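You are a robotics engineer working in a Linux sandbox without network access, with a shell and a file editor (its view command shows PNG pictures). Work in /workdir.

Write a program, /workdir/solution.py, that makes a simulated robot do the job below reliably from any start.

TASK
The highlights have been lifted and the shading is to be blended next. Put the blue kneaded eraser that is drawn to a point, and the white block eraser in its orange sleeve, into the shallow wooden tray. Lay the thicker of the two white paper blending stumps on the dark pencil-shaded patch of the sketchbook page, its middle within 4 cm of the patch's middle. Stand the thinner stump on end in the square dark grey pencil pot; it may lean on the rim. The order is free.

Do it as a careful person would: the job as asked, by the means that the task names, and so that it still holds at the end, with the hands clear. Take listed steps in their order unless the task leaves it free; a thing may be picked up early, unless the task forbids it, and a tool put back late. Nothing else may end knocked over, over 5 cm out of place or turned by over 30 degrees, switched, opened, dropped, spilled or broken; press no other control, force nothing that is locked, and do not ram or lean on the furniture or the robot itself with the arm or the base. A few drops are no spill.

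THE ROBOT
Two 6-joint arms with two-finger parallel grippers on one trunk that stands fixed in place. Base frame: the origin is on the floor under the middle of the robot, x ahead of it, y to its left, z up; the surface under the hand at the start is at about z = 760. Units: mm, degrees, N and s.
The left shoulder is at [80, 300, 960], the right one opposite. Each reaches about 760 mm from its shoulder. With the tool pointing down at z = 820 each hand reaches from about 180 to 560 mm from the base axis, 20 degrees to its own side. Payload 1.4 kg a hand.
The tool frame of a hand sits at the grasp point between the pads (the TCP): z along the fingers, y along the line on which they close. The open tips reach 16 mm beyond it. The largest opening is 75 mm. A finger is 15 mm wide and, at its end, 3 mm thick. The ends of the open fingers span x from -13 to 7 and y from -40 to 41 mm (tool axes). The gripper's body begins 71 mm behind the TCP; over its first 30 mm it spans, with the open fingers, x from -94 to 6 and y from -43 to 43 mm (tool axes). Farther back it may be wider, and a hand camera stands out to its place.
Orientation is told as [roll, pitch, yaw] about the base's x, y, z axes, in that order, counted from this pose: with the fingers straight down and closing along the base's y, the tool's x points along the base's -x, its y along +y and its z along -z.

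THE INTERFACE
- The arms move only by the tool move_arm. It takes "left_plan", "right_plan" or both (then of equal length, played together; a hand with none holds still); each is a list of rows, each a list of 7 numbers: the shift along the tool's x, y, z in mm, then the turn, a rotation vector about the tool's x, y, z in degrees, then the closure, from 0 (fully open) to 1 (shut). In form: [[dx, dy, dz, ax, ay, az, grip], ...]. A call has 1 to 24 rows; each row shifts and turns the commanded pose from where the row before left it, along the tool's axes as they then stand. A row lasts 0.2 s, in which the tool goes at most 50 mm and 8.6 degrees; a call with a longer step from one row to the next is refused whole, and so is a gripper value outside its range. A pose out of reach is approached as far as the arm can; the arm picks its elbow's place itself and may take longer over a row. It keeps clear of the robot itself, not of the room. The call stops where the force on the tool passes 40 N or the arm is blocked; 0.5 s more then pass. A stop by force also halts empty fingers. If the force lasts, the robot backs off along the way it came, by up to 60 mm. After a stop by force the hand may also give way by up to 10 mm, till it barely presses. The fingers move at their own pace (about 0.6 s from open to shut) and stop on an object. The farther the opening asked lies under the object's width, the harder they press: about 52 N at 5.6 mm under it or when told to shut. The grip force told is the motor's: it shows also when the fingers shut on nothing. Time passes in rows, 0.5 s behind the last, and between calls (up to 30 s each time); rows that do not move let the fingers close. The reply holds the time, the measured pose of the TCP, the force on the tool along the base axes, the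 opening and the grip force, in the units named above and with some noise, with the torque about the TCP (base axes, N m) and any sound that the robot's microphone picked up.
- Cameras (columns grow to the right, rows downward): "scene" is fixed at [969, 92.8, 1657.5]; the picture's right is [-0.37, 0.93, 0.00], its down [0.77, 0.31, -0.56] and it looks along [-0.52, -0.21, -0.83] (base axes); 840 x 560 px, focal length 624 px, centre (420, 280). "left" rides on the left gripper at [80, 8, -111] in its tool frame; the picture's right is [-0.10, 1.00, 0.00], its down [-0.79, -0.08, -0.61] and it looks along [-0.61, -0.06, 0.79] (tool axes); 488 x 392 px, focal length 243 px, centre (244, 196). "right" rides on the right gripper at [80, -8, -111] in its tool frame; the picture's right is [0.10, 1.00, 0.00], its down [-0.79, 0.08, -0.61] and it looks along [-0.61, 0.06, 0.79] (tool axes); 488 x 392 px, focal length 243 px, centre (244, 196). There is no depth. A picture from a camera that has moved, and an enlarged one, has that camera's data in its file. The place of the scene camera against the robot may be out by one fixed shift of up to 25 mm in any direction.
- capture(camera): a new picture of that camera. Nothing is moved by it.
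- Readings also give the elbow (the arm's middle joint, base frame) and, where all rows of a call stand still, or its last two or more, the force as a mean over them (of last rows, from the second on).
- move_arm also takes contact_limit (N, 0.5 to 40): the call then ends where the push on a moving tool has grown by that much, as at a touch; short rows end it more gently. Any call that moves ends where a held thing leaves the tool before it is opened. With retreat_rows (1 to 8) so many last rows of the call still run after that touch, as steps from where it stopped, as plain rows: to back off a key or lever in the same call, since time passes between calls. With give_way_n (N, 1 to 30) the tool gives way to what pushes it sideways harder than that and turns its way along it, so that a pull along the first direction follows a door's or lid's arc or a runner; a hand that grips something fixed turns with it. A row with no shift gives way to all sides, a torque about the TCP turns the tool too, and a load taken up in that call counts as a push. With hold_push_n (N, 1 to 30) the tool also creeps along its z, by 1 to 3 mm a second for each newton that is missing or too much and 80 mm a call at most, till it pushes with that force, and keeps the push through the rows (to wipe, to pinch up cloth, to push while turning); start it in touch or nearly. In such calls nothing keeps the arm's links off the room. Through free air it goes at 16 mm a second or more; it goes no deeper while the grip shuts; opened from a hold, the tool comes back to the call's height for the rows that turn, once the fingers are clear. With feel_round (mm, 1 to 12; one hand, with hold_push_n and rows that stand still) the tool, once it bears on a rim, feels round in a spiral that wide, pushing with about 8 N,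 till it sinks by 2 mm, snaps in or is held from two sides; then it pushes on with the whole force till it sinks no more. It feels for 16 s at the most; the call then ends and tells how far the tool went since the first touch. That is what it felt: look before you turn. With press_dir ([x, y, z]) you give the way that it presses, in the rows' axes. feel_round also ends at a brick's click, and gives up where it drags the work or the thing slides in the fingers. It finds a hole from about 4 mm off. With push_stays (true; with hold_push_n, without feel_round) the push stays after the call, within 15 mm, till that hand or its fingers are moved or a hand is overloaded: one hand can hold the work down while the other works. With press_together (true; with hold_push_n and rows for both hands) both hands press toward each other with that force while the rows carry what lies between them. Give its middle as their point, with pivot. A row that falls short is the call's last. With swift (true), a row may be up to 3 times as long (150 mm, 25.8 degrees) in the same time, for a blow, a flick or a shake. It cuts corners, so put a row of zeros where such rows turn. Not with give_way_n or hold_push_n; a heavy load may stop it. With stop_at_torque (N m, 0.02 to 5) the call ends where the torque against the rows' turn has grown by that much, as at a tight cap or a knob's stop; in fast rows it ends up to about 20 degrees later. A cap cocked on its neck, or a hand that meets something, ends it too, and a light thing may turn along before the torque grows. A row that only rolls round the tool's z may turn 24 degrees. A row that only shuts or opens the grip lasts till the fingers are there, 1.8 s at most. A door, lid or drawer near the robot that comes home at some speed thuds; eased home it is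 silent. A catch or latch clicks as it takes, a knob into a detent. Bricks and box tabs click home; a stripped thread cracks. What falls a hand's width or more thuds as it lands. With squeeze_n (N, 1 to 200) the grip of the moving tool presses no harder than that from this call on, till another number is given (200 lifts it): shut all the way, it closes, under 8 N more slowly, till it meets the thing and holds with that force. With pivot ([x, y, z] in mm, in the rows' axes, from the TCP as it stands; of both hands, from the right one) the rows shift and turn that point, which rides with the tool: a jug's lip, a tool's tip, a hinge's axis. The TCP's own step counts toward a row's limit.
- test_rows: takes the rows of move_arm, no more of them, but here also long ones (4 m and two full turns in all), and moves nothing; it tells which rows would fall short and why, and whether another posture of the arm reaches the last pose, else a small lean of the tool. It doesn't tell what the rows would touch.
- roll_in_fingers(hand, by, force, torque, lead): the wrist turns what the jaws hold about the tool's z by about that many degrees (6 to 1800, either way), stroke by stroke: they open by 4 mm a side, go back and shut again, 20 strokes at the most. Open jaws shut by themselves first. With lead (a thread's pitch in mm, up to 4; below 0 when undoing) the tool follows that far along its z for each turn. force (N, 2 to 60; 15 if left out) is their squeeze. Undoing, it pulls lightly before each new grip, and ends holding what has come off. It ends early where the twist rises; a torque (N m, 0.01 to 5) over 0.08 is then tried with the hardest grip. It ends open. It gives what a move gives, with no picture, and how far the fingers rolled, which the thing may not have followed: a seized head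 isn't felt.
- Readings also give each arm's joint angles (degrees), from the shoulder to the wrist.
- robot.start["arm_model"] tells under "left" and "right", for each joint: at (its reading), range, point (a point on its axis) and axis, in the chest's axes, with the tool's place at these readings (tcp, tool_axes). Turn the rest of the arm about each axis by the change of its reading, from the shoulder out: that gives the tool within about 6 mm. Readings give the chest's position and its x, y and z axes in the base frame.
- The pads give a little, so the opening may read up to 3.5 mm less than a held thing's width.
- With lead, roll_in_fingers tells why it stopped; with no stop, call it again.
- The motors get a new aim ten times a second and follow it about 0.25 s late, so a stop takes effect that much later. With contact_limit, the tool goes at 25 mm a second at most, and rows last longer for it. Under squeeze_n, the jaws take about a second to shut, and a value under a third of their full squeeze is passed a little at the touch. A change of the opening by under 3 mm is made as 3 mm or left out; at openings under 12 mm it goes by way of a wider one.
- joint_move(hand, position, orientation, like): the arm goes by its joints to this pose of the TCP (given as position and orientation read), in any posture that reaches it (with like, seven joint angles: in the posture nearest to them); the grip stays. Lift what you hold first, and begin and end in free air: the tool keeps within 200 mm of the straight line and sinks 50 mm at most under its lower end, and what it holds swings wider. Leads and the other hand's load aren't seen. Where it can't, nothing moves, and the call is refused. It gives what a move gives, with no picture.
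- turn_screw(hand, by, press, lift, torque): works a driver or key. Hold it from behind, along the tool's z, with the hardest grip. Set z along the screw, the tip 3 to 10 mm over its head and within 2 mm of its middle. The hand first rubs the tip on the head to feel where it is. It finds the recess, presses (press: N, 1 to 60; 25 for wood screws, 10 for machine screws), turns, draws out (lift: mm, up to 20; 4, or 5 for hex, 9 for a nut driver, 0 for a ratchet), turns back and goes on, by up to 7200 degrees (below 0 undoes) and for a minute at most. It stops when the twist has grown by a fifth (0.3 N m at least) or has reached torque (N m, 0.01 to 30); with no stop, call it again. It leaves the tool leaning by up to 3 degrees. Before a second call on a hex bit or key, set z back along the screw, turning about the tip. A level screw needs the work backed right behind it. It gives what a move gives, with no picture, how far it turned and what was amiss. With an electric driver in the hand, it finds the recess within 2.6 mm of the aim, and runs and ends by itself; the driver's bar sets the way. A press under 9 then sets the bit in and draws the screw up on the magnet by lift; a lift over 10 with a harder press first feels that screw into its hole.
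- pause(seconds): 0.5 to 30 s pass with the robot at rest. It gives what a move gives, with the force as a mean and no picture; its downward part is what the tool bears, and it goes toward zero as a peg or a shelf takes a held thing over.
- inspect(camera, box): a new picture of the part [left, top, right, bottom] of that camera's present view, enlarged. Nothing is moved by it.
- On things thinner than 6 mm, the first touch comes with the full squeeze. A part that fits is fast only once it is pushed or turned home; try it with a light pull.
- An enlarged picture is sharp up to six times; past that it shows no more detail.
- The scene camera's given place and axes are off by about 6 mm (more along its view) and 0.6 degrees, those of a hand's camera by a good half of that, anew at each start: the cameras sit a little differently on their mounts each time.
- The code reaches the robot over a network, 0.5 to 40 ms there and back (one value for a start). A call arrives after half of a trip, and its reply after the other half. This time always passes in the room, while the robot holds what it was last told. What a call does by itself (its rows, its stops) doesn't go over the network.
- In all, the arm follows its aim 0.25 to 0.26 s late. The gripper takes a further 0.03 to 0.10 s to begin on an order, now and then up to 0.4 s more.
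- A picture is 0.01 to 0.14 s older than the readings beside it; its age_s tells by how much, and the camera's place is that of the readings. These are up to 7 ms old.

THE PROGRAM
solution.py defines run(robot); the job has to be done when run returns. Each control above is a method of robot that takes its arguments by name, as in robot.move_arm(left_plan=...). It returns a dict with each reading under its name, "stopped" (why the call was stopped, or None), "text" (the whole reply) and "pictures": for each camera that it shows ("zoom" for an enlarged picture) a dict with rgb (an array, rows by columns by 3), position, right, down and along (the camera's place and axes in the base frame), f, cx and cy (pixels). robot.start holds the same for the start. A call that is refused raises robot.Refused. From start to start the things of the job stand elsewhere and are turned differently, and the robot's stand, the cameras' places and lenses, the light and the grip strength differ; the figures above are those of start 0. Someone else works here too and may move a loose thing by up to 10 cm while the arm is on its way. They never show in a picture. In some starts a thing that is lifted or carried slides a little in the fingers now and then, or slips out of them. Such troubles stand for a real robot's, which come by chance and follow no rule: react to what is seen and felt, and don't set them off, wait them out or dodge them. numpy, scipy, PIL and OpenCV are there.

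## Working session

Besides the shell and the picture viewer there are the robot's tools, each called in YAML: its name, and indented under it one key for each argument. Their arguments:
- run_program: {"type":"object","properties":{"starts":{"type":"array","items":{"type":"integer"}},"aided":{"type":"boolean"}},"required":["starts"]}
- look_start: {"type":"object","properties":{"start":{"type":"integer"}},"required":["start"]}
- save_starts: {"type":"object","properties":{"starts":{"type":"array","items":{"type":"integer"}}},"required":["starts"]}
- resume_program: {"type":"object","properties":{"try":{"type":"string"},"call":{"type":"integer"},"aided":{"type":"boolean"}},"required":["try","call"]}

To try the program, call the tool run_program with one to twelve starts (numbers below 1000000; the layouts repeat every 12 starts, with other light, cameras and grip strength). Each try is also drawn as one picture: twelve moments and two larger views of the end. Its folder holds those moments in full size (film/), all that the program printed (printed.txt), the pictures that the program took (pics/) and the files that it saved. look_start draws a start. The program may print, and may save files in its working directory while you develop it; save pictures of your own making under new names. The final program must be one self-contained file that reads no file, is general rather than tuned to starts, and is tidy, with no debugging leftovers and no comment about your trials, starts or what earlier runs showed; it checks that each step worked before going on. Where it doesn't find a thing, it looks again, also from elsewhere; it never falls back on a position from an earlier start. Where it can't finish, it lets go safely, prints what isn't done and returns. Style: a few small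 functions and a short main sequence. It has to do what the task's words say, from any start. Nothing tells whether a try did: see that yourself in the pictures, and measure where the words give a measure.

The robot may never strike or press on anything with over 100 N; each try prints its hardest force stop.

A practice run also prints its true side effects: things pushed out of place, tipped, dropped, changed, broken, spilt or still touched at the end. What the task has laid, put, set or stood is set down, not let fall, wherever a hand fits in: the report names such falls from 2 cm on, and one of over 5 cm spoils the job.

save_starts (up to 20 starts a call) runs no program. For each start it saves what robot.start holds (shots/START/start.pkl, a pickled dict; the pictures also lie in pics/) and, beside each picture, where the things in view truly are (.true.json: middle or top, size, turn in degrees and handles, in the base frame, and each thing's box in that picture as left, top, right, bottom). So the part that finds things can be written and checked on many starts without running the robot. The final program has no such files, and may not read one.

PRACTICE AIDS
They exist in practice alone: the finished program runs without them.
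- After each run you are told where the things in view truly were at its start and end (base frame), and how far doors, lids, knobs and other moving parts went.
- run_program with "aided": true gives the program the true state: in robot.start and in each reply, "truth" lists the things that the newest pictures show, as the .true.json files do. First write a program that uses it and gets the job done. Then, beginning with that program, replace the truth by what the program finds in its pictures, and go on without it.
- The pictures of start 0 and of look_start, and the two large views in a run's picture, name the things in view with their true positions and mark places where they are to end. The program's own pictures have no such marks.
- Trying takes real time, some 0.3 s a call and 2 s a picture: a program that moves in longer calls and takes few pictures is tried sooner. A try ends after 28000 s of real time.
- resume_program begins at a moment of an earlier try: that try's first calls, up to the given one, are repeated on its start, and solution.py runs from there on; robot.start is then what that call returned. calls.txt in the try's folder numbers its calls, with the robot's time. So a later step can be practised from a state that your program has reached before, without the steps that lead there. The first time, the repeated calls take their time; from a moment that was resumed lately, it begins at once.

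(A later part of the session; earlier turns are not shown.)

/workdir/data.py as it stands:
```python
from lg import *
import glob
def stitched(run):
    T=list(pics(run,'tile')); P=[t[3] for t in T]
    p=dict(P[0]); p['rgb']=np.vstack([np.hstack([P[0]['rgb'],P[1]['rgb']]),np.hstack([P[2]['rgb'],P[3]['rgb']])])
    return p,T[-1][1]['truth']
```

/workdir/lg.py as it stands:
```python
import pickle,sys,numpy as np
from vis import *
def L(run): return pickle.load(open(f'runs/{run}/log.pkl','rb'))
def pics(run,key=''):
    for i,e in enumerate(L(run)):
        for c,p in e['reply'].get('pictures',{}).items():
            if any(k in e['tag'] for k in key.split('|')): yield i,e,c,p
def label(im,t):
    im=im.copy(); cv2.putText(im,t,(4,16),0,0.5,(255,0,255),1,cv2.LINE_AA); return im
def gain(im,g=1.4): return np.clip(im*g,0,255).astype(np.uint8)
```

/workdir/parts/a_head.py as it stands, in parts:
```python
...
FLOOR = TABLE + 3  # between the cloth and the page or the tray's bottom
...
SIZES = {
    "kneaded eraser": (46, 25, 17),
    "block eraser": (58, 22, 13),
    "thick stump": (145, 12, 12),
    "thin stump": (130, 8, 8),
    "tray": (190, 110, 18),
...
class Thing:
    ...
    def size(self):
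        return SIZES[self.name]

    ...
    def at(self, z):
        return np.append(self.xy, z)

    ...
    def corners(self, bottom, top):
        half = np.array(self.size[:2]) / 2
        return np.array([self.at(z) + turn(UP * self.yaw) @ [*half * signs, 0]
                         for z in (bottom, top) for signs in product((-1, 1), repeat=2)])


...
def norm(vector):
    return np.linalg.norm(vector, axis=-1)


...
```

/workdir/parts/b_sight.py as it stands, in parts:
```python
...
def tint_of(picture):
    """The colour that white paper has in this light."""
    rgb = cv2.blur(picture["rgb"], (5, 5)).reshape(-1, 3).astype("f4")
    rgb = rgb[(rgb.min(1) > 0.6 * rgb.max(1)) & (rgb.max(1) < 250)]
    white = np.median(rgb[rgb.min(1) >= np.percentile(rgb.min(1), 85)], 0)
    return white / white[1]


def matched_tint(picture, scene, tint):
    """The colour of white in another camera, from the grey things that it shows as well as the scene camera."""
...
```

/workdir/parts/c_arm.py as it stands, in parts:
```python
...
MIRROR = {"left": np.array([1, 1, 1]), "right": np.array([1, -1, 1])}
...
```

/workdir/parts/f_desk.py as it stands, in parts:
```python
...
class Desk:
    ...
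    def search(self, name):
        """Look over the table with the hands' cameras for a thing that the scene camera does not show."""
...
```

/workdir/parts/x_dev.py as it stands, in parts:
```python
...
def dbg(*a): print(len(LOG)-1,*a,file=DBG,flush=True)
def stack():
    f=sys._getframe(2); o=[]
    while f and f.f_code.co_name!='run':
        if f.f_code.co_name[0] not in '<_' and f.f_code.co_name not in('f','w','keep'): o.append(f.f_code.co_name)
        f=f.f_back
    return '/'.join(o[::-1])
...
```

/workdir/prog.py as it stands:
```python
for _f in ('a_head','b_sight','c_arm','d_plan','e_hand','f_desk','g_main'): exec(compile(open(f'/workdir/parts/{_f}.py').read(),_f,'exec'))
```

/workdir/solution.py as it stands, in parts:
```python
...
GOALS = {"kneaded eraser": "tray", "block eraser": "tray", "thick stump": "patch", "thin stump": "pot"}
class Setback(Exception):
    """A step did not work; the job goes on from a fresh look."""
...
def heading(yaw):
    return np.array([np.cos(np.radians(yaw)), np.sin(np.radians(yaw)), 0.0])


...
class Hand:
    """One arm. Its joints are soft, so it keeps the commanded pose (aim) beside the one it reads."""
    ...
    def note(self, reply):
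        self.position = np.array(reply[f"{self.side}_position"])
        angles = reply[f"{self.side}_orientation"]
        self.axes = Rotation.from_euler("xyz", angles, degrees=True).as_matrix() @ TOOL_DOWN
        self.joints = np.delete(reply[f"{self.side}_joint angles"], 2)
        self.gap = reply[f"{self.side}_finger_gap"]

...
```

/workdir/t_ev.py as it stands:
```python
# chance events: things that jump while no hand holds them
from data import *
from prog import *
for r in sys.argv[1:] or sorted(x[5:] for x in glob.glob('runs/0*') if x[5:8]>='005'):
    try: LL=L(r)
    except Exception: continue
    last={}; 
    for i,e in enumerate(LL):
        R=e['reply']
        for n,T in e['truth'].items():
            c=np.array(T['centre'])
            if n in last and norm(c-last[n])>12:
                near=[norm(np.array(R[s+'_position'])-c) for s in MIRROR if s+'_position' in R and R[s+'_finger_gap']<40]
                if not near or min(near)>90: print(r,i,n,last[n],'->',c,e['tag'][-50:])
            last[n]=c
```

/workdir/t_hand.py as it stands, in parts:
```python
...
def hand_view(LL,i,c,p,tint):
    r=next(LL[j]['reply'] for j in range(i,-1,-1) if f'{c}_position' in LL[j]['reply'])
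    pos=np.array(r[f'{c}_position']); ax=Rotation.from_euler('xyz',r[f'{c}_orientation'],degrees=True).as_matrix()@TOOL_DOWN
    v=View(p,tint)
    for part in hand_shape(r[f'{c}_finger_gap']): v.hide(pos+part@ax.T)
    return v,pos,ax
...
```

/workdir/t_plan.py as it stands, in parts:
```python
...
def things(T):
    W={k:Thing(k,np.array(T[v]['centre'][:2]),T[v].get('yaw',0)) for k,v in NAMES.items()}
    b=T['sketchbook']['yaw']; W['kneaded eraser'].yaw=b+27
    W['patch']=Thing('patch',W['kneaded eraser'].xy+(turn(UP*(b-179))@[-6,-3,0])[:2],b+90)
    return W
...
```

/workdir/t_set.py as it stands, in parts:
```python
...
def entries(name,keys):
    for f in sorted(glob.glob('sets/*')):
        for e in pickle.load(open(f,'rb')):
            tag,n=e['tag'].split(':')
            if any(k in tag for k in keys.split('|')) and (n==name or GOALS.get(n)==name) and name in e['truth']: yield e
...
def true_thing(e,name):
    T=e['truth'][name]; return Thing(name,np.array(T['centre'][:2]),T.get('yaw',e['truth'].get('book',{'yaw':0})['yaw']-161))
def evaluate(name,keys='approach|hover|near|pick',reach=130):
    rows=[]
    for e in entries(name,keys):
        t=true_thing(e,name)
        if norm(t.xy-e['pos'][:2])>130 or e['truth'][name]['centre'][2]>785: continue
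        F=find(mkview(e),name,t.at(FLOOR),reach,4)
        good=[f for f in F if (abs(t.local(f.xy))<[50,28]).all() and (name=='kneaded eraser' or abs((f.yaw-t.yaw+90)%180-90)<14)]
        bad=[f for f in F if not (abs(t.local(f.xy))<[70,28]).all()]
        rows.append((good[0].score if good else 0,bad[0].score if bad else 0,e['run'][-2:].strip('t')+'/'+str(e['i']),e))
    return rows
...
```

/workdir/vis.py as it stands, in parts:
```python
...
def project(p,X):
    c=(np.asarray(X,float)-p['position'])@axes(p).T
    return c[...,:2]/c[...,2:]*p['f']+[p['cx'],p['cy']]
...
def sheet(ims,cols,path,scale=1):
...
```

```bash
cd /workdir && cat > t_ov.py <<'EOF'
# usage: t_ov.py regex run ... -> hand pictures of matching dbg lines with the fitted outline
from data import *
from prog import *
import re
ims=[]
for r in sys.argv[2:]:
    LL=L(r)
    for l in open(f'runs/{r}/dbg.txt'):
        if re.search(sys.argv[1],l):
            i=int(l.split()[0]); P=LL[i]['reply'].get('pictures',{})
            if not P or 'zoom' in P: continue
            p=list(P.values())[0]; im=np.ascontiguousarray(gain(p['rgb'],1.15))
            m=re.search(r'(\w+) +(\d\.\d\d) \[ *(\S+) +(\S+) *\] (\S+)(?: (\S+))?',l)
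            if m:
                name=next(k for k in SIZES if k.startswith(m[1])); t=Thing(name,np.array([float(m[3]),float(m[4])]),float(m[5]))
                z=FLOOR+float(m[6] or 0)+t.size[2]/2
                for c in t.corners(z,z)[:4]: cv2.circle(im,tuple(project(p,c).astype(int).tolist()),2,(255,0,255),-1)
            ims.append(label(im[:300,44:444],f"{r[-4:]}:{i} {m[2] if m else None}"))
sheet(ims[:12],min(4,len(ims)),'v/a.png')
EOF
python t_ov.py 'recog (thick|patch)' 018_start1001 018_start1004 018_start1006 018_start1011 018_start1002
```

```text
(no output)
```

View /workdir/v/a.png

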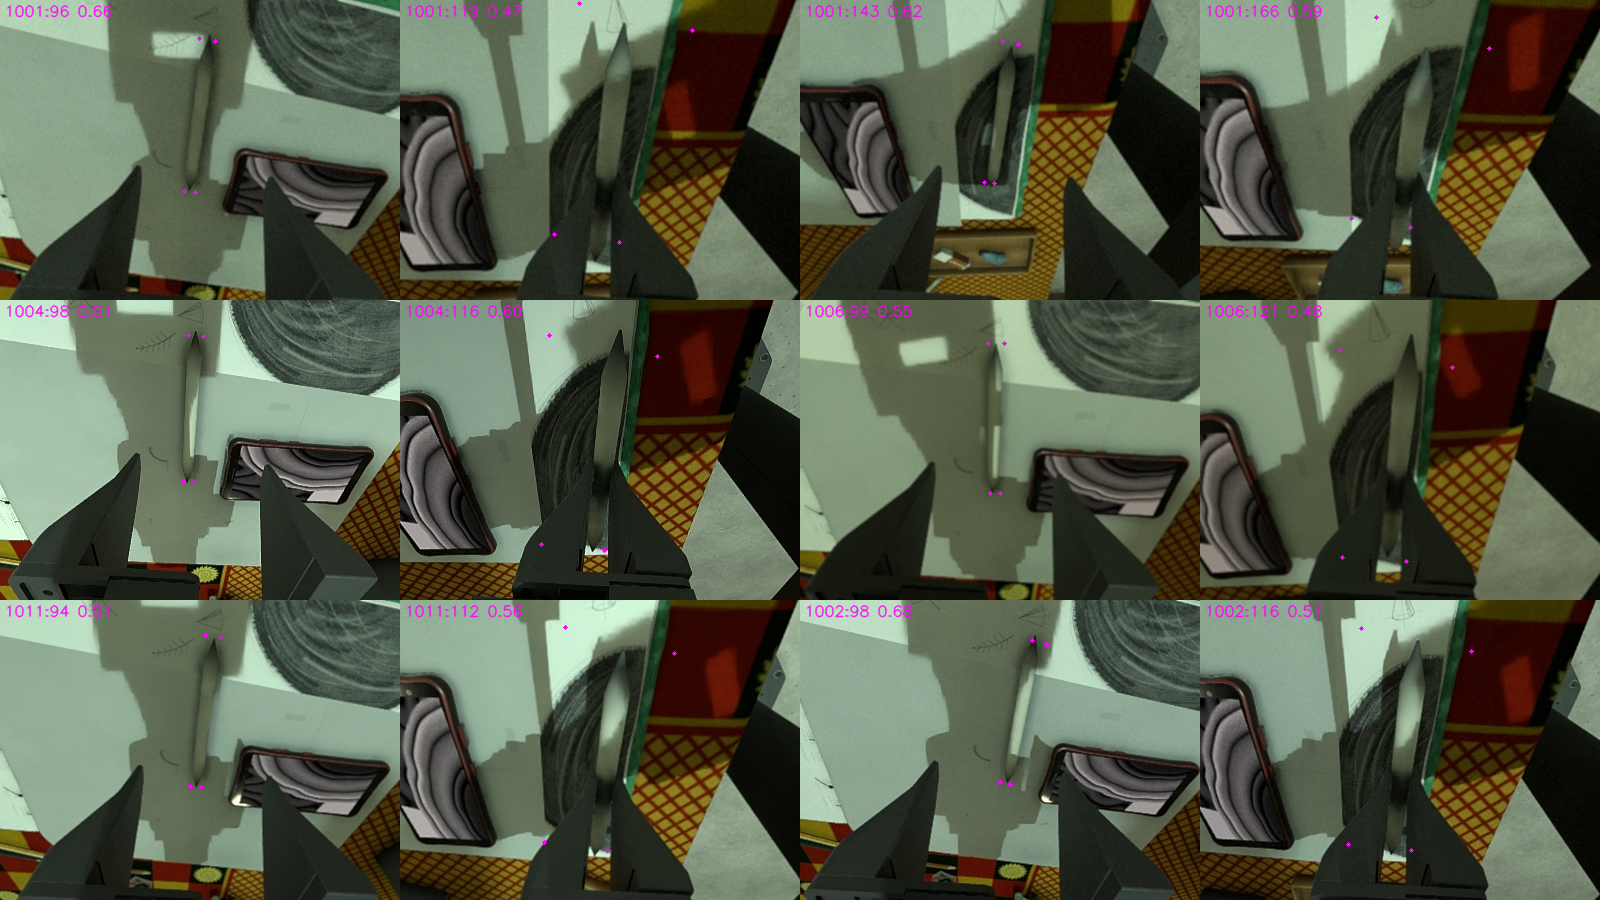

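```bash
cd /workdir && cat > parts/x_fault.py <<'EOF'
# dev only: injected faults (beliefs displaced as if things were moved; fingers opened as if a thing slipped)
RNG=[None]; DONE=set()
def once(key,p):
    if key in DONE: return False
    DONE.add(key); return RNG[0].random()<p
def displace(desk,name,why,spin=40):
    t=desk.things[name]; d=heading(RNG[0].uniform(0,360))[:2]*RNG[0].uniform(25,100); y=RNG[0].uniform(-spin,spin)
    desk.things[name]=replace(t,xy=t.xy+d,yaw=t.yaw+y); dbg('FAULT',why,name,d.round(),round(y))
_approach=approach
def approach(desk,name):
    if once(('move',name),P_MOVE): displace(desk,name,'moved')
    r=_approach(desk,name)
    if once(('late',name),P_LATE):
        t=desk.things[name]; d=heading(RNG[0].uniform(0,360))[:2]*RNG[0].uniform(15,45); t.xy=t.xy+d; dbg('FAULT late',name,d.round())
    if name!='thick stump' and once(('goal',name),P_GOAL): displace(desk,GOALS[name],'goal',15)
    return r
_play=Hand.play
def play(self,rows,**o):
    if self.load and len(rows)>6 and 'travel' in stack() and once(('slip',CUR[0]),P_SLIP):
        k=int(RNG[0].integers(1,len(rows)*0.7)); _play(self,rows[:k],**o); dbg('FAULT slip',CUR[0],self.position.round())
        for g in (0.3,1.0): self.note(self.robot.move_arm(**{f'{self.side}_plan':[[0.]*6+[g]]*8}))
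        self.aim=self.position,self.axes; raise Setback('slipped (injected)')
    return _play(self,rows,**o)
Hand.play=play
_run2=run
def run(robot):
    RNG[0]=np.random.default_rng(int(abs(robot.start['pictures']['scene']['f']*1000)))
    _run2(robot)
EOF
cat > build.sh <<'EOF'
cd /workdir; cat parts/{a_head,b_sight,c_arm,d_plan,e_hand,f_desk,g_main}.py > solution.py
[ -n "$1" ] && cat parts/x_dev.py >> solution.py
[ "$1" = fault ] && echo "P_MOVE,P_LATE,P_GOAL,P_SLIP=$2" >> solution.py && cat parts/x_fault.py >> solution.py
python -m py_compile solution.py; wc -l solution.py
EOF
bash build.sh fault 0.8,0.15,0.6,0
```

```text
1215 solution.py
```

run_program:
  starts: [4,50,51,54]
  aided: true

```text
start 4: the program ran to its end; ended at 446 s after 289 calls; force stops 0; side effects: none; picture: runs/019_start4/film.png
truly, at the start (base frame, mm): pointed kneaded eraser middle [613.0, 102.0, 773.0]; wooden tool tray middle [462.0, -117.0, 769.0], turned 82.0 degrees; white block eraser middle [330.0, -84.0, 766.0], turned -16.0 degrees; thick blending stump middle [685.0, -25.0, 771.0], turned 178.0 degrees; sketchbook middle [724.0, -20.0, 763.0], turned 177.0 degrees; thin blending stump middle [223.0, -17.0, 764.0], turned 106.0 degrees; pencil pot middle [439.0, 175.0, 809.0], turned -91.0 degrees; plain ear cup middle [580.0, 299.0, 801.0], turned to 0.0 degrees (shut 0.0, open 95.0); folding headphones middle [618.0, 312.0, 784.0], turned -90.0 degrees; white eraser chip middle [616.0, 252.0, 762.0], turned -90.0 degrees; keyed ear cup middle [672.0, 321.0, 800.0], turned to 0.0 degrees (shut 0.0, open 95.0); sketchbook cover middle [693.0, -450.0, 755.0], turned to -2.0 degrees (shut 180.0, open 0.0); mobile phone middle [745.0,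 94.0, 771.0], turned 177.0 degrees; eraser case lid middle [697.0, 580.0, 787.0], turned to -0.0 degrees (shut 0.0, open 120.0); eraser case middle [700.0, 580.0, 773.0], turned -90.0 degrees
truly, at the end (base frame, mm): pointed kneaded eraser middle [477.0, -72.0, 772.0]; wooden tool tray middle [464.0, -117.0, 769.0], turned 82.0 degrees; white block eraser middle [456.0, -147.0, 770.0], turned -83.0 degrees; thick blending stump middle [610.0, 94.0, 771.0], turned -148.0 degrees; sketchbook middle [724.0, -20.0, 763.0], turned 177.0 degrees; thin blending stump middle [467.0, 148.0, 827.0], turned 132.0 degrees; pencil pot middle [441.0, 174.0, 809.0], turned -90.0 degrees
truly, parts that move: plain ear cup turns from 0 (shut) to 95 (open) degrees: 0 at the start, 0 to 0 on the way, 0 at the end; keyed ear cup turns from 0 (shut) to 95 (open) degrees: 0 at the start, 0 to 0 on the way, 0 at the end; sketchbook cover turns from 180 (shut) to 0 (open) degrees: -2 at the start, -2 to -2 on the way, -2 at the end; eraser case lid turns from 0 (shut) to 120 (open) degrees: -0 at the start, -0 to -0 on the way, -0 at the end; phone volume key slides from 0 (shut) to 1 (open) mm: -0 at the start, -0 to -0 on the way, -0 at the end; phone power key slides from 0 (shut) to 1 (open) mm: -0 at the start, -0 to -0 on the way, -0 at the end; headphones power key slides from 0 (shut) to 1 (open) mm: -0 at the start, -0 to -0 on the way, -0 at the end
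Setback with the thick stump: neither hand can take the thick stump there
Setback with the thick stump: the fingers did not close on the thick stump
Setback with the thin stump: the fingers did not close on the thin stump
The kneaded eraser is at the tray.
The block eraser is at the tray.
The thick stump is at the patch.
The thin stump is at the pot.

start 50: the program ran to its end; ended at 341 s after 218 calls; force stops 0; side effects: none; picture: runs/019_start50/film.png
truly, at the start (base frame, mm): pointed kneaded eraser middle [334.0, -195.0, 772.0]; wooden tool tray middle [361.0, 20.0, 769.0], turned 177.0 degrees; white block eraser middle [393.0, 166.0, 766.0], turned -122.0 degrees; thick blending stump middle [410.0, -320.0, 771.0], turned -180.0 degrees; sketchbook middle [449.0, -314.0, 763.0], turned 179.0 degrees; thin blending stump middle [525.0, 109.0, 764.0], turned 10.0 degrees; pencil pot middle [557.0, 22.0, 809.0], turned -121.0 degrees; phone volume key middle [427.0, -238.0, 771.0], slid to -0.0 (shut 0.0, open 1.0); phone power key middle [427.0, -210.0, 771.0], slid to -0.0 (shut 0.0, open 1.0); thin paper sheet middle [505.0, -310.0, 765.0], its own corners [[659.0, -104.0, 764.0], [382.0, -85.0, 765.0], [351.0, -522.0, 765.0], [630.0, -514.0, 765.0]], 100% lying open; mobile phone middle [466.0, -199.0, 771.0], turned 179.0 degrees; plain wooden pencil middle [674.0, -439.0, 763.0], turned 85.0 degrees; round kneaded eraser middle [729.0, -396.0, 769.0]; clear wrapper middle [733.0, -402.0, 761.0], its own corners [[752.0, -386.0, 760.0], [714.0, -377.0, 760.0], [715.0, -419.0, 761.0], [756.0, -423.0, 762.0]], 100% lying open; headphones power key middle [761.0, -202.0, 831.0], slid to -0.0 (shut 0.0, open 1.0); keyed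 ear cup middle [771.0, -222.0, 800.0], turned to 0.0 degrees (shut 0.0, open 95.0)
truly, at the end (base frame, mm): pointed kneaded eraser middle [332.0, 32.0, 771.0]; wooden tool tray middle [360.0, 22.0, 769.0], turned 177.0 degrees; white block eraser middle [398.0, 20.0, 770.0], turned -120.0 degrees; thick blending stump middle [322.0, -220.0, 771.0], turned -93.0 degrees; sketchbook middle [449.0, -314.0, 763.0], turned 179.0 degrees; thin blending stump middle [549.0, 59.0, 827.0], turned -64.0 degrees; pencil pot middle [557.0, 22.0, 809.0], turned -121.0 degrees; sketchbook cover middle [432.0, -744.0, 763.0], turned to -0.0 degrees (shut 180.0, open 0.0)
truly, parts that move: phone volume key slides from 0 (shut) to 1 (open) mm: -0 at the start, -0 to -0 on the way, -0 at the end; phone power key slides from 0 (shut) to 1 (open) mm: -0 at the start, -0 to -0 on the way, -0 at the end; headphones power key slides from 0 (shut) to 1 (open) mm: -0 at the start, -0 to -0 on the way, -0 at the end; keyed ear cup turns from 0 (shut) to 95 (open) degrees: 0 at the start, 0 to 0 on the way, 0 at the end; sketchbook cover turns from 180 (shut) to 0 (open) degrees: 0 at the start, 0 to 0 on the way, -0 at the end; plain ear cup turns from 0 (shut) to 95 (open) degrees: 0 at the start, 0 to 0 on the way, 0 at the end
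Setback with the thick stump: the thick stump is not where it was
The kneaded eraser is at the tray.
The block eraser is at the tray.
The thick stump is at the patch.
The thin stump is at the pot.

start 51: the program ran to its end; ended at 379 s after 247 calls; force stops 0; side effects: none; picture: runs/019_start51/film.png
truly, at the start (base frame, mm): pointed kneaded eraser middle [384.0, -145.0, 772.0]; wooden tool tray middle [370.0, 74.0, 769.0], turned -37.0 degrees; white block eraser middle [428.0, 275.0, 766.0], turned 58.0 degrees; thick blending stump middle [460.0, -270.0, 771.0], turned -180.0 degrees; sketchbook middle [499.0, -264.0, 763.0], turned 179.0 degrees; thin blending stump middle [519.0, 221.0, 764.0], turned -73.0 degrees; pencil pot middle [628.0, 69.0, 809.0], turned -22.0 degrees; phone volume key middle [477.0, -188.0, 771.0], slid to -0.0 (shut 0.0, open 1.0); thin paper sheet middle [555.0, -260.0, 765.0], its own corners [[709.0, -54.0, 764.0], [432.0, -35.0, 765.0], [401.0, -472.0, 765.0], [680.0, -464.0, 765.0]], 100% lying open; mobile phone middle [516.0, -149.0, 771.0], turned 179.0 degrees; plain wooden pencil middle [724.0, -389.0, 763.0], turned 85.0 degrees; yellow pencil middle [680.0, -548.0, 764.0], turned -108.0 degrees; dark green pencil middle [701.0, -535.0, 764.0], turned -102.0 degrees; round kneaded eraser middle [779.0, -346.0, 769.0]; clear wrapper middle [783.0, -352.0, 761.0], its own corners [[802.0, -336.0, 760.0], [764.0, -327.0, 760.0], [765.0, -369.0, 761.0], [806.0, -373.0, 762.0]], 100% lying open; white eraser chip middle [752.0, -116.0, 762.0], turned -180.0 degrees
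truly, at the end (base frame, mm): pointed kneaded eraser middle [333.0, 103.0, 771.0]; wooden tool tray middle [371.0, 76.0, 769.0], turned -37.0 degrees; white block eraser middle [398.0, 53.0, 770.0], turned -40.0 degrees; thick blending stump middle [373.0, -130.0, 771.0], turned -87.0 degrees; sketchbook middle [499.0, -264.0, 763.0], turned 179.0 degrees; thin blending stump middle [637.0, 36.0, 828.0], turned 82.0 degrees; pencil pot middle [628.0, 69.0, 809.0], turned -22.0 degrees; sketchbook cover middle [482.0, -694.0, 763.0], turned to -0.0 degrees (shut 180.0, open 0.0)
truly, parts that move: phone volume key slides from 0 (shut) to 1 (open) mm: -0 at the start, -0 to -0 on the way, -0 at the end; sketchbook cover turns from 180 (shut) to 0 (open) degrees: 0 at the start, 0 to 0 on the way, -0 at the end; plain ear cup turns from 0 (shut) to 95 (open) degrees: 0 at the start, 0 to 0 on the way, 0 at the end; keyed ear cup turns from 0 (shut) to 95 (open) degrees: 0 at the start, 0 to 0 on the way, 0 at the end; phone power key slides from 0 (shut) to 1 (open) mm: -0 at the start, -0 to -0 on the way, -0 at the end; headphones power key slides from 0 (shut) to 1 (open) mm: -0 at the start, -0 to -0 on the way, -0 at the end
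Setback with the kneaded eraser: stopped in row 3 (right hand): the held thing left the tool; the commanded pose is now the measured one
Setback with the thick stump: the thick stump is not where it was
The kneaded eraser is at the tray.
The block eraser is at the tray.
The thick stump is at the patch.
The thin stump is at the pot.

start 54: the program ran to its end; ended at 445 s after 274 calls; force stops 0; side effects: none; picture: runs/019_start54/film.png
truly, at the start (base frame, mm): pointed kneaded eraser middle [384.0, -145.0, 772.0]; wooden tool tray middle [404.0, 52.0, 769.0], turned 176.0 degrees; white block eraser middle [443.0, 251.0, 766.0], turned -96.0 degrees; thick blending stump middle [460.0, -270.0, 771.0], turned -180.0 degrees; sketchbook middle [499.0, -264.0, 763.0], turned 179.0 degrees; thin blending stump middle [530.0, 212.0, 764.0], turned -88.0 degrees; pencil pot middle [594.0, 79.0, 809.0], turned 168.0 degrees; phone volume key middle [477.0, -188.0, 771.0], slid to -0.0 (shut 0.0, open 1.0); thin paper sheet middle [555.0, -260.0, 765.0], its own corners [[709.0, -54.0, 764.0], [432.0, -35.0, 765.0], [401.0, -472.0, 765.0], [680.0, -464.0, 765.0]], 100% lying open; mobile phone middle [516.0, -149.0, 771.0], turned 179.0 degrees; plain wooden pencil middle [724.0, -389.0, 763.0], turned 85.0 degrees; yellow pencil middle [680.0, -548.0, 764.0], turned -108.0 degrees; dark green pencil middle [701.0, -535.0, 764.0], turned -102.0 degrees; round kneaded eraser middle [779.0, -346.0, 769.0]; clear wrapper middle [783.0, -352.0, 761.0], its own corners [[802.0, -336.0, 760.0], [764.0, -327.0, 760.0], [765.0, -369.0, 761.0], [806.0, -373.0, 762.0]], 100% lying open; sketchbook cover middle [482.0, -694.0, 763.0], turned to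 0.0 degrees (shut 180.0, open 0.0)
truly, at the end (base frame, mm): pointed kneaded eraser middle [361.0, 56.0, 771.0]; wooden tool tray middle [404.0, 52.0, 769.0], turned 176.0 degrees; white block eraser middle [439.0, 54.0, 770.0], turned -49.0 degrees; thick blending stump middle [381.0, -143.0, 771.0], turned -100.0 degrees; sketchbook middle [499.0, -264.0, 763.0], turned 179.0 degrees; thin blending stump middle [706.0, 51.0, 827.0], turned -70.0 degrees; pencil pot middle [684.0, 79.0, 809.0], turned 169.0 degrees; sketchbook cover middle [482.0, -694.0, 763.0], turned to -0.0 degrees (shut 180.0, open 0.0)
truly, parts that move: phone volume key slides from 0 (shut) to 1 (open) mm: -0 at the start, -0 to -0 on the way, -0 at the end; sketchbook cover turns from 180 (shut) to 0 (open) degrees: 0 at the start, 0 to 0 on the way, -0 at the end; plain ear cup turns from 0 (shut) to 95 (open) degrees: 0 at the start, 0 to 0 on the way, 0 at the end; keyed ear cup turns from 0 (shut) to 95 (open) degrees: 0 at the start, 0 to 0 on the way, 0 at the end; phone power key slides from 0 (shut) to 1 (open) mm: -0 at the start, -0 to -0 on the way, -0 at the end; headphones power key slides from 0 (shut) to 1 (open) mm: -0 at the start, -0 to -0 on the way, -0 at the end
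Setback with the block eraser: the block eraser is not where it was
Setback with the thick stump: the thick stump is not where it was
Setback with the thick stump: the fingers did not close on the thick stump
Setback with the thin stump: the fingers did not close on the thin stump
The kneaded eraser is at the tray.
The block eraser is at the tray.
The thick stump is at the patch.
The thin stump is at the pot.
```

```bash
cd /workdir && python t_ev.py 019_start4 019_start50 019_start51 019_start54; for s in 51 54; do echo == $s; grep -vE "sight survey|^[0-9]+ survey|touch| end " runs/019_start$s/dbg.txt | sed -E 's/\{.centre.*//' | cut -c1-150; done
```

```text
019_start54 183 pot [594.  79. 809.] -> [653.  79. 809.] proach/approach/travel/follow/play/play:thin stump
019_start54 185 pot [653.  79. 809.] -> [683.  80. 809.] proach/approach/travel/follow/play/play:thin stump
== 51
6 FAULT moved kneaded eraser [-20. -65.] 18
6 plan kneaded eraser right -4 180 0 0 
9  recog knead 1.00 (-21,-13,0) 24.0
9 FAULT late kneaded eraser [ 40. -12.]
13  sight pick None
16  sight pick None
39 MOVED thick stump [-5.  4.  0.] transfer/transfer/pick/shut/set_gap/play/play
42 STOP stopped in row 3 (right hand): the held thing left the tool; the commanded pose is now the measured one transfer/transfer/pick/rise/reach/foll
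42 SETBACK stopped in row 3 (right hand): the held thing left the tool; the commanded pose is now the measured one
51 plan kneaded eraser left -4 0 -10 0 
54  recog knead 1.00 (9,18,0) 0.0
58  sight pick knead 1.00 (6,13,0)
61  sight pick knead 1.00 (8,12,0)
70  gap 21.7
73  recog tray 0.67 (-9,7,3) 0.0
91 plan block eraser left 0 180 0 0 
93  recog block 0.94 (0,1,-1) -8.0
93 FAULT goal tray [  9. -31.] 12
97  sight pick block 0.77 (1,-1,2)
100  sight pick block 0.69 (-1,-2,-1)
108  gap 20.3
110  recog tray 0.71 (-7,6,-2) -8.0
128 FAULT moved thick stump [18. 19.] 20
128 plan thick stump right 0 180 0 0 
130  recog thick 0.60 (14,2,-1) 8.0
130 plan thick stump right 0 180 0 0 
132  recog None None
132 SETBACK the thick stump is not where it was
137 plan thick stump right 0 180 10 0 
139  recog thick 0.58 (10,-1,-0) -8.0
143  sight pick thick 0.66 (4,0,1)
146  sight pick thick 0.64 (2,0,-0)
164  gap 10.5
166  recog patch 0.52 [ 373. -143.] 92 0.0
188 plan thin stump left 42 180 -10 0 
191  recog thin  1.00 (-6,-3,0) -16.0
195  sight pick thin  0.83 (-5,2,0)
198  sight pick thin  0.79 (-3,2,0)
206  gap 6.6
213  sight hover_over_pot pot 0.95 (-5,11,-0)
213  foot [ 3. 12. -3.] [629.  81. 919.] 
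220  foot [ 3. 10. -3.] [625.  70. 875.] 
== 54
6 plan kneaded eraser right -4 180 0 0 
9  recog knead 1.00 (-4,1,0) 0.0
9 FAULT goal tray [-47.  -8.] -3
13  sight pick knead 1.00 (-1,0,0)
16  sight pick knead 1.00 (-1,-0,0)
27  gap 21.2
29  recog tray 0.67 (10,7,-3) 8.0
31  recog tray 0.72 (5,6,-1) 8.0
50 FAULT moved block eraser [-1. 81.] 22
50 plan block eraser left 10 0 0 0 
53  recog None None
53 SETBACK the block eraser is not where it was
59 plan block eraser left -10 180 0 0 
62  recog block 1.00 (-5,2,1) 0.0
66  sight pick block 1.00 (-6,1,-0)
69  sight pick block 1.00 (-6,2,-0)
82  gap 20.3
84  recog tray 0.77 (4,-5,0) 0.0
105 FAULT moved thick stump [-20.  59.] 37
105 plan thick stump right 0 180 0 0 
107  recog None None
107 SETBACK the thick stump is not where it was
112 plan thick stump right 0 180 10 0 
114  recog thick 0.57 (3,-4,-2) -8.0
114 FAULT late thick stump [-34.  28.]
118  sight pick None
121  sight pick None
128 MOVED phone [-3. -5.  0.] transfer/transfer/pick/shut/set_gap/play/play
130 SETBACK the fingers did not close on the thick stump
131 MOVED phone [3. 6. 0.] back_off/let_go/set_gap/play/play
138 plan thick stump right 0 0 0 0 
140  recog thick 0.38 (7,-4,-3) 0.0
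144  sight pick thick 0.70 (4,-4,-2)
147  sight pick thick 0.49 (4,-3,-2)
157  gap 10.8
159  recog patch 0.56 [ 378. -154.] 78 -8.0
182 FAULT moved thin stump [-43. -86.] -25
182 plan thin stump left 42 180 0 0 
182 MOVED pot [59.  0.  0.] transfer/transfer/approach/approach/travel/follow/play/play
184  recog None None
184 plan thin stump left 42 180 0 0 
184 MOVED pot [30.  1.  0.] transfer/transfer/approach/approach/travel/follow/play/play
186  recog thin  0.96 (-4,-3,0) -8.0
186 FAULT late thin stump [ 21. -39.]
186 FAULT goal pot [-52. -65.] -2
190  sight pick thin  0.42 (43,-2,0)
193  sight pick None
201 SETBACK the fingers did not close on the thin stump
210 plan thin stump left -42 0 0 0 
212  recog thin  0.99 (-0,1,1) -8.0
216  sight pick thin  0.79 (2,1,1)
219  sight pick thin  0.79 (5,1,0)
228  gap 6.8
234  sight hover_over_pot pot 1.00 (-2,-4,-0)
234  foot [-3. -1.  2.] [684.  84. 917.] 
241  foot [-5.  4. -2.] [686.  85. 875.] 
```

```bash
cd /workdir && python - <<'EOF'
from data import *
LL=L('019_start54')
for i in range(181,188):
    e=LL[i]; R=e['reply']; print(i,e['call'],R.get('clock'),R.get('left_position'),R.get('left_orientation'),R.get('left_force'),e['truth']['pot'],len(e['args'].get('left_plan',[])))
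EOF
cat runs/019_start54/printed.txt | tail -5; ls runs/019_start54/film; ls runs/008_start5; grep -ri "side" runs/008_start5/printed.txt | head
```

```text
181 inspect None None None None {'centre': [594.0, 79.0, 809.0], 'yaw': 168.0, 'tilt': 0, 'foot_top_z': [760.0, 858.0]} 0
182 inspect None None None None {'centre': [594.0, 79.0, 809.0], 'yaw': 168.0, 'tilt': 0, 'foot_top_z': [760.0, 858.0]} 0
183 move_arm 325.9 [493.7, 143.0, 891.2] [-0.3, 0.0, 66.3] [-10.7, 3.1, -2.0] {'centre': [653.0, 79.0, 809.0], 'yaw': 169.0, 'tilt': 0, 'foot_top_z': [760.0, 858.0]} 24
184 capture None None None None {'centre': [653.0, 79.0, 809.0], 'yaw': 169.0, 'tilt': 0, 'foot_top_z': [760.0, 858.0]} 0
185 move_arm 331.4 [526.7, 225.4, 891.2] [-0.7, 0.1, 91.8] [-1.2, 0.1, 1.1] {'centre': [683.0, 80.0, 809.0], 'yaw': 169.0, 'tilt': 0, 'foot_top_z': [760.0, 858.0]} 8
186 capture None None None None {'centre': [683.0, 80.0, 809.0], 'yaw': 169.0, 'tilt': 0, 'foot_top_z': [760.0, 858.0]} 0
187 move_arm 337.4 [526.7, 225.8, 890.8] [-0.6, 0.1, 91.9] [-3.9, 0.6, 0.4] {'centre': [683.0, 80.0, 809.0], 'yaw': 169.0, 'tilt': 0, 'foot_top_z': [760.0, 858.0]} 4
Setback with the thin stump: the fingers did not close on the thin stump
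The kneaded eraser is at the tray.
The block eraser is at the tray.
The thick stump is at the patch.
The thin stump is at the pot.
00_0s.png
01_31s.png
02_48s.png
03_67s.png
04_98s.png
05_131s.png
06_167s.png
07_221s.png
08_276s.png
09_331s.png
10_400s.png
11_445s.png
calls.txt
dbg.txt
film
film.png
log.pkl
pics
printed.txt
solution.py
```

```bash
cd /workdir && python t_ov.py 'recog (thick|None)' 019_start51 019_start54 019_start50
```

```text
(no output)
```

View /workdir/v/a.png

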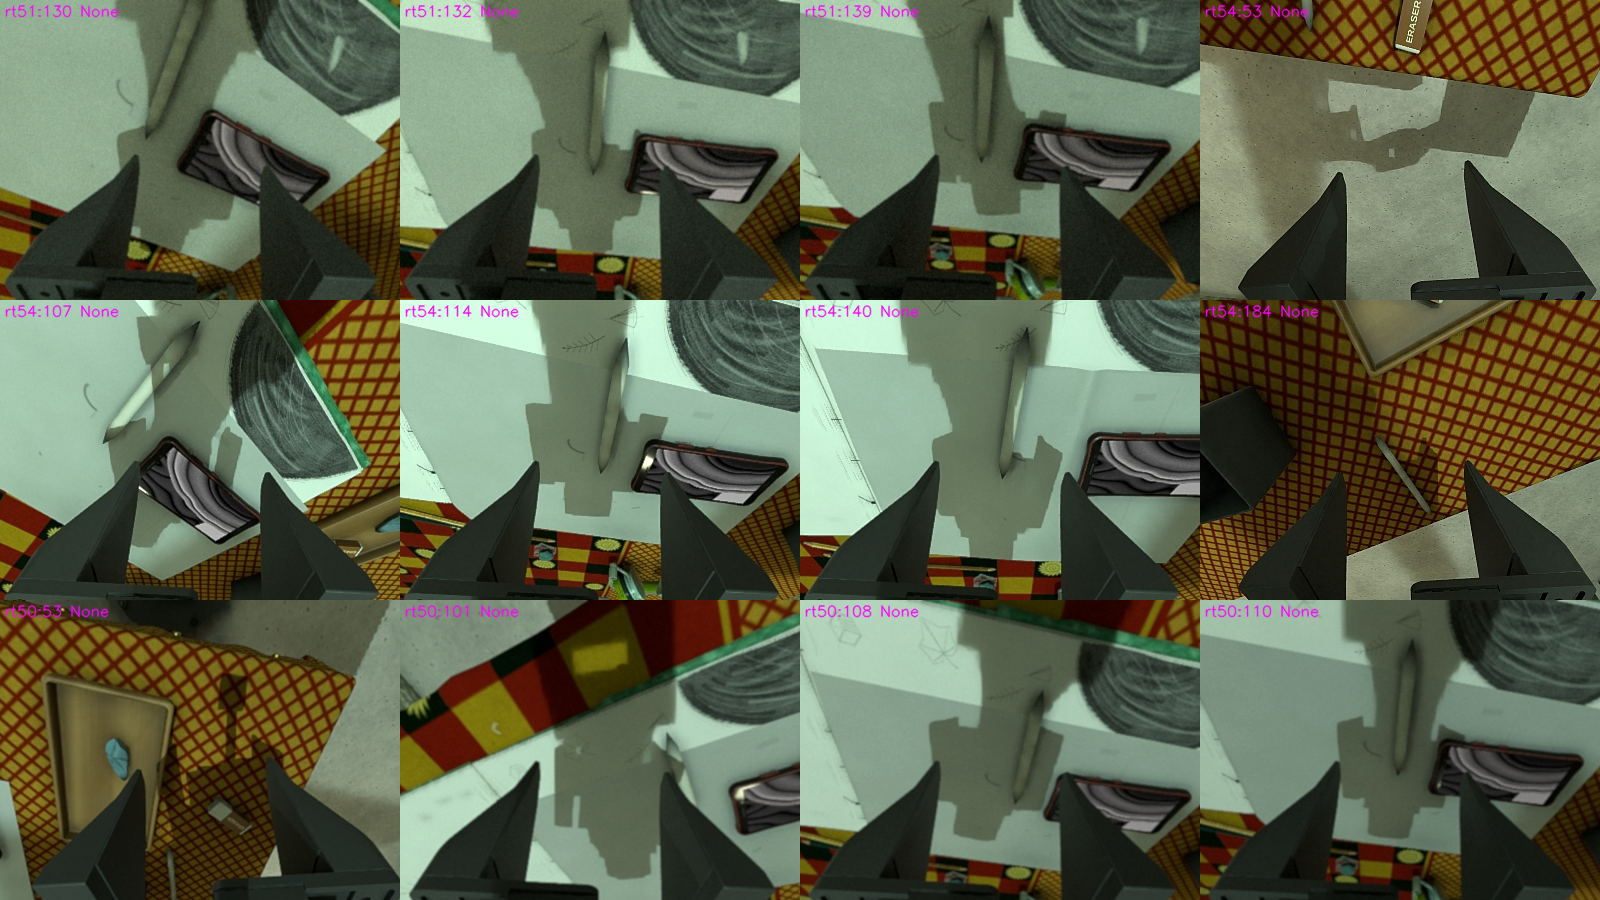

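```bash
cd /workdir; cat mk_set.py data.py; ls sets | wc -l
```

```text
# collects hand views (approach / pick / lay) and parked scene views from all logs into sets/<run>.pkl
from t_hand import *
import os
os.makedirs('sets',exist_ok=True)
for r in sorted(x[5:] for x in glob.glob('runs/0*') if x[5:8]>='005'):
    if os.path.exists(f'sets/{r}.pkl') or not os.path.exists(f'runs/{r}/log.pkl'): continue
    LL=L(r); o=[]
    if 'scene' not in LL[0]['reply'].get('pictures',{}): continue
    tint=tint_of(LL[0]['reply']['pictures']['scene'])
    for i,e in enumerate(LL):
        for c,p in e['reply'].get('pictures',{}).items():
            if i and c in MIRROR and e['truth']:
                _,pos,ax=hand_view(LL,i,c,p,tint); R=next(LL[j]['reply'] for j in range(i,-1,-1) if f'{c}_position' in LL[j]['reply'])
                o.append(dict(run=r,i=i,tag=e['tag'],p=p,tint=tint,pos=pos,ax=ax,gap=R[f'{c}_finger_gap'],truth=e['truth']))
    pickle.dump(o,open(f'sets/{r}.pkl','wb'))
from lg import *
import glob
def stitched(run):
    T=list(pics(run,'tile')); P=[t[3] for t in T]
    p=dict(P[0]); p['rgb']=np.vstack([np.hstack([P[0]['rgb'],P[1]['rgb']]),np.hstack([P[2]['rgb'],P[3]['rgb']])])
    return p,T[-1][1]['truth']
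35
```

```bash
cd /workdir && cat > mk_set.py <<'EOF'
# collects hand views (approach / pick / lay) from all logs into sets/<run>.pkl
from t_hand import *
import os
os.makedirs('sets',exist_ok=True)
def layout_truth(s):
    for f in glob.glob('runs/009_start%d'%(120+s%12)): return L(f[5:])[7]['truth']
for r in sorted(x[5:] for x in glob.glob('runs/0*') if x[5:8]>='005'):
    if os.path.exists(f'sets/{r}.pkl') or not os.path.exists(f'runs/{r}/log.pkl'): continue
    LL=L(r); o=[]
    if 'scene' not in LL[0]['reply'].get('pictures',{}): continue
    P0=LL[0]['reply']['pictures']; tint=tint_of(P0['scene']); tints={c:matched_tint(P0[c],P0['scene'],tint) for c in MIRROR}
    T0=None if LL[0]['truth'] else layout_truth(int(r.split('start')[1])); gripped=set()
    for i,e in enumerate(LL):
        n=e['tag'].split(':')[-1]
        if 'shut' in e['tag']: gripped.add(n)
        truth=e['truth'] or {k:v for k,v in (T0 or {}).items() if k not in gripped}
        for c,p in e['reply'].get('pictures',{}).items():
            if i and c in MIRROR and truth:
                _,pos,ax=hand_view(LL,i,c,p,tint); R=next(LL[j]['reply'] for j in range(i,-1,-1) if f'{c}_position' in LL[j]['reply'])
                o.append(dict(run=r,i=i,tag=e['tag'],p=p,tint=tints[c],pos=pos,ax=ax,gap=R[f'{c}_finger_gap'],truth=truth))
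    pickle.dump(o,open(f'sets/{r}.pkl','wb'))
EOF
rm -r sets; bash build.sh dev; python mk_set.py; ls sets | wc -l; sed -i "s/e\['run'\]\[-2:\].strip('t')/e['run'].split('start')[1]/" t_set.py; time python t_set.py thick
```

```text
1186 solution.py
54
thick stump
164 true low: 0.00(21/99) 0.00(22/107) 0.00(23/200) 0.00(23/203) 0.00(28/135) 0.00(28/144) 0.00(28/153) 0.00(28/333) 0.00(28/342) 0.00(28/351) | med 0.54
   false high: 0.60(40/155) 0.60(40/110) 0.55(40/141) 0.53(40/205) 0.51(40/100) 0.48(4/100) 0.44(4/90) | med 0.35
real	3m5.050s
user	3m0.897s
sys	0m0.982s
```

```bash
cd /workdir && cat > t_strip.py <<'EOF'
from t_set import *
E=[e for e in entries('thick stump','approach|hover|near|pick') if e['truth']['thick stump']['centre'][2]<785 and norm(np.array(e['truth']['thick stump']['centre'][:2])-e['pos'][:2])<130]
def strip(e,t,z,L=105,W=36,s=1.5):
    a,c=np.meshgrid(np.arange(-L,L,1/s),np.arange(-W,W,1/s)); P=t.at(z)+a[...,None]*t.axis+c[...,None]*heading(t.yaw+90)
    u=project(e['p'],P.reshape(-1,3)).reshape(*a.shape,2).astype('f4')
    return cv2.remap(e['p']['rgb'],u[...,0],u[...,1],cv2.INTER_LINEAR)
if __name__=='__main__':
    print(len(E)); k=int(sys.argv[1]); ims=[]
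    for j,e in list(enumerate(E))[k::3][:55]:
        im=strip(e,true_thing(e,'thick stump'),771); im=np.clip(im/e['tint']*(200/np.percentile(im[...,1],97)),0,255).astype('u1')
        ims.append(label(im,f"{j} {e['run'].split('start')[1]}/{e['i']}"))
    sheet(ims,5,'v/a.png')
EOF
python t_strip.py 0
```

```text
164
```

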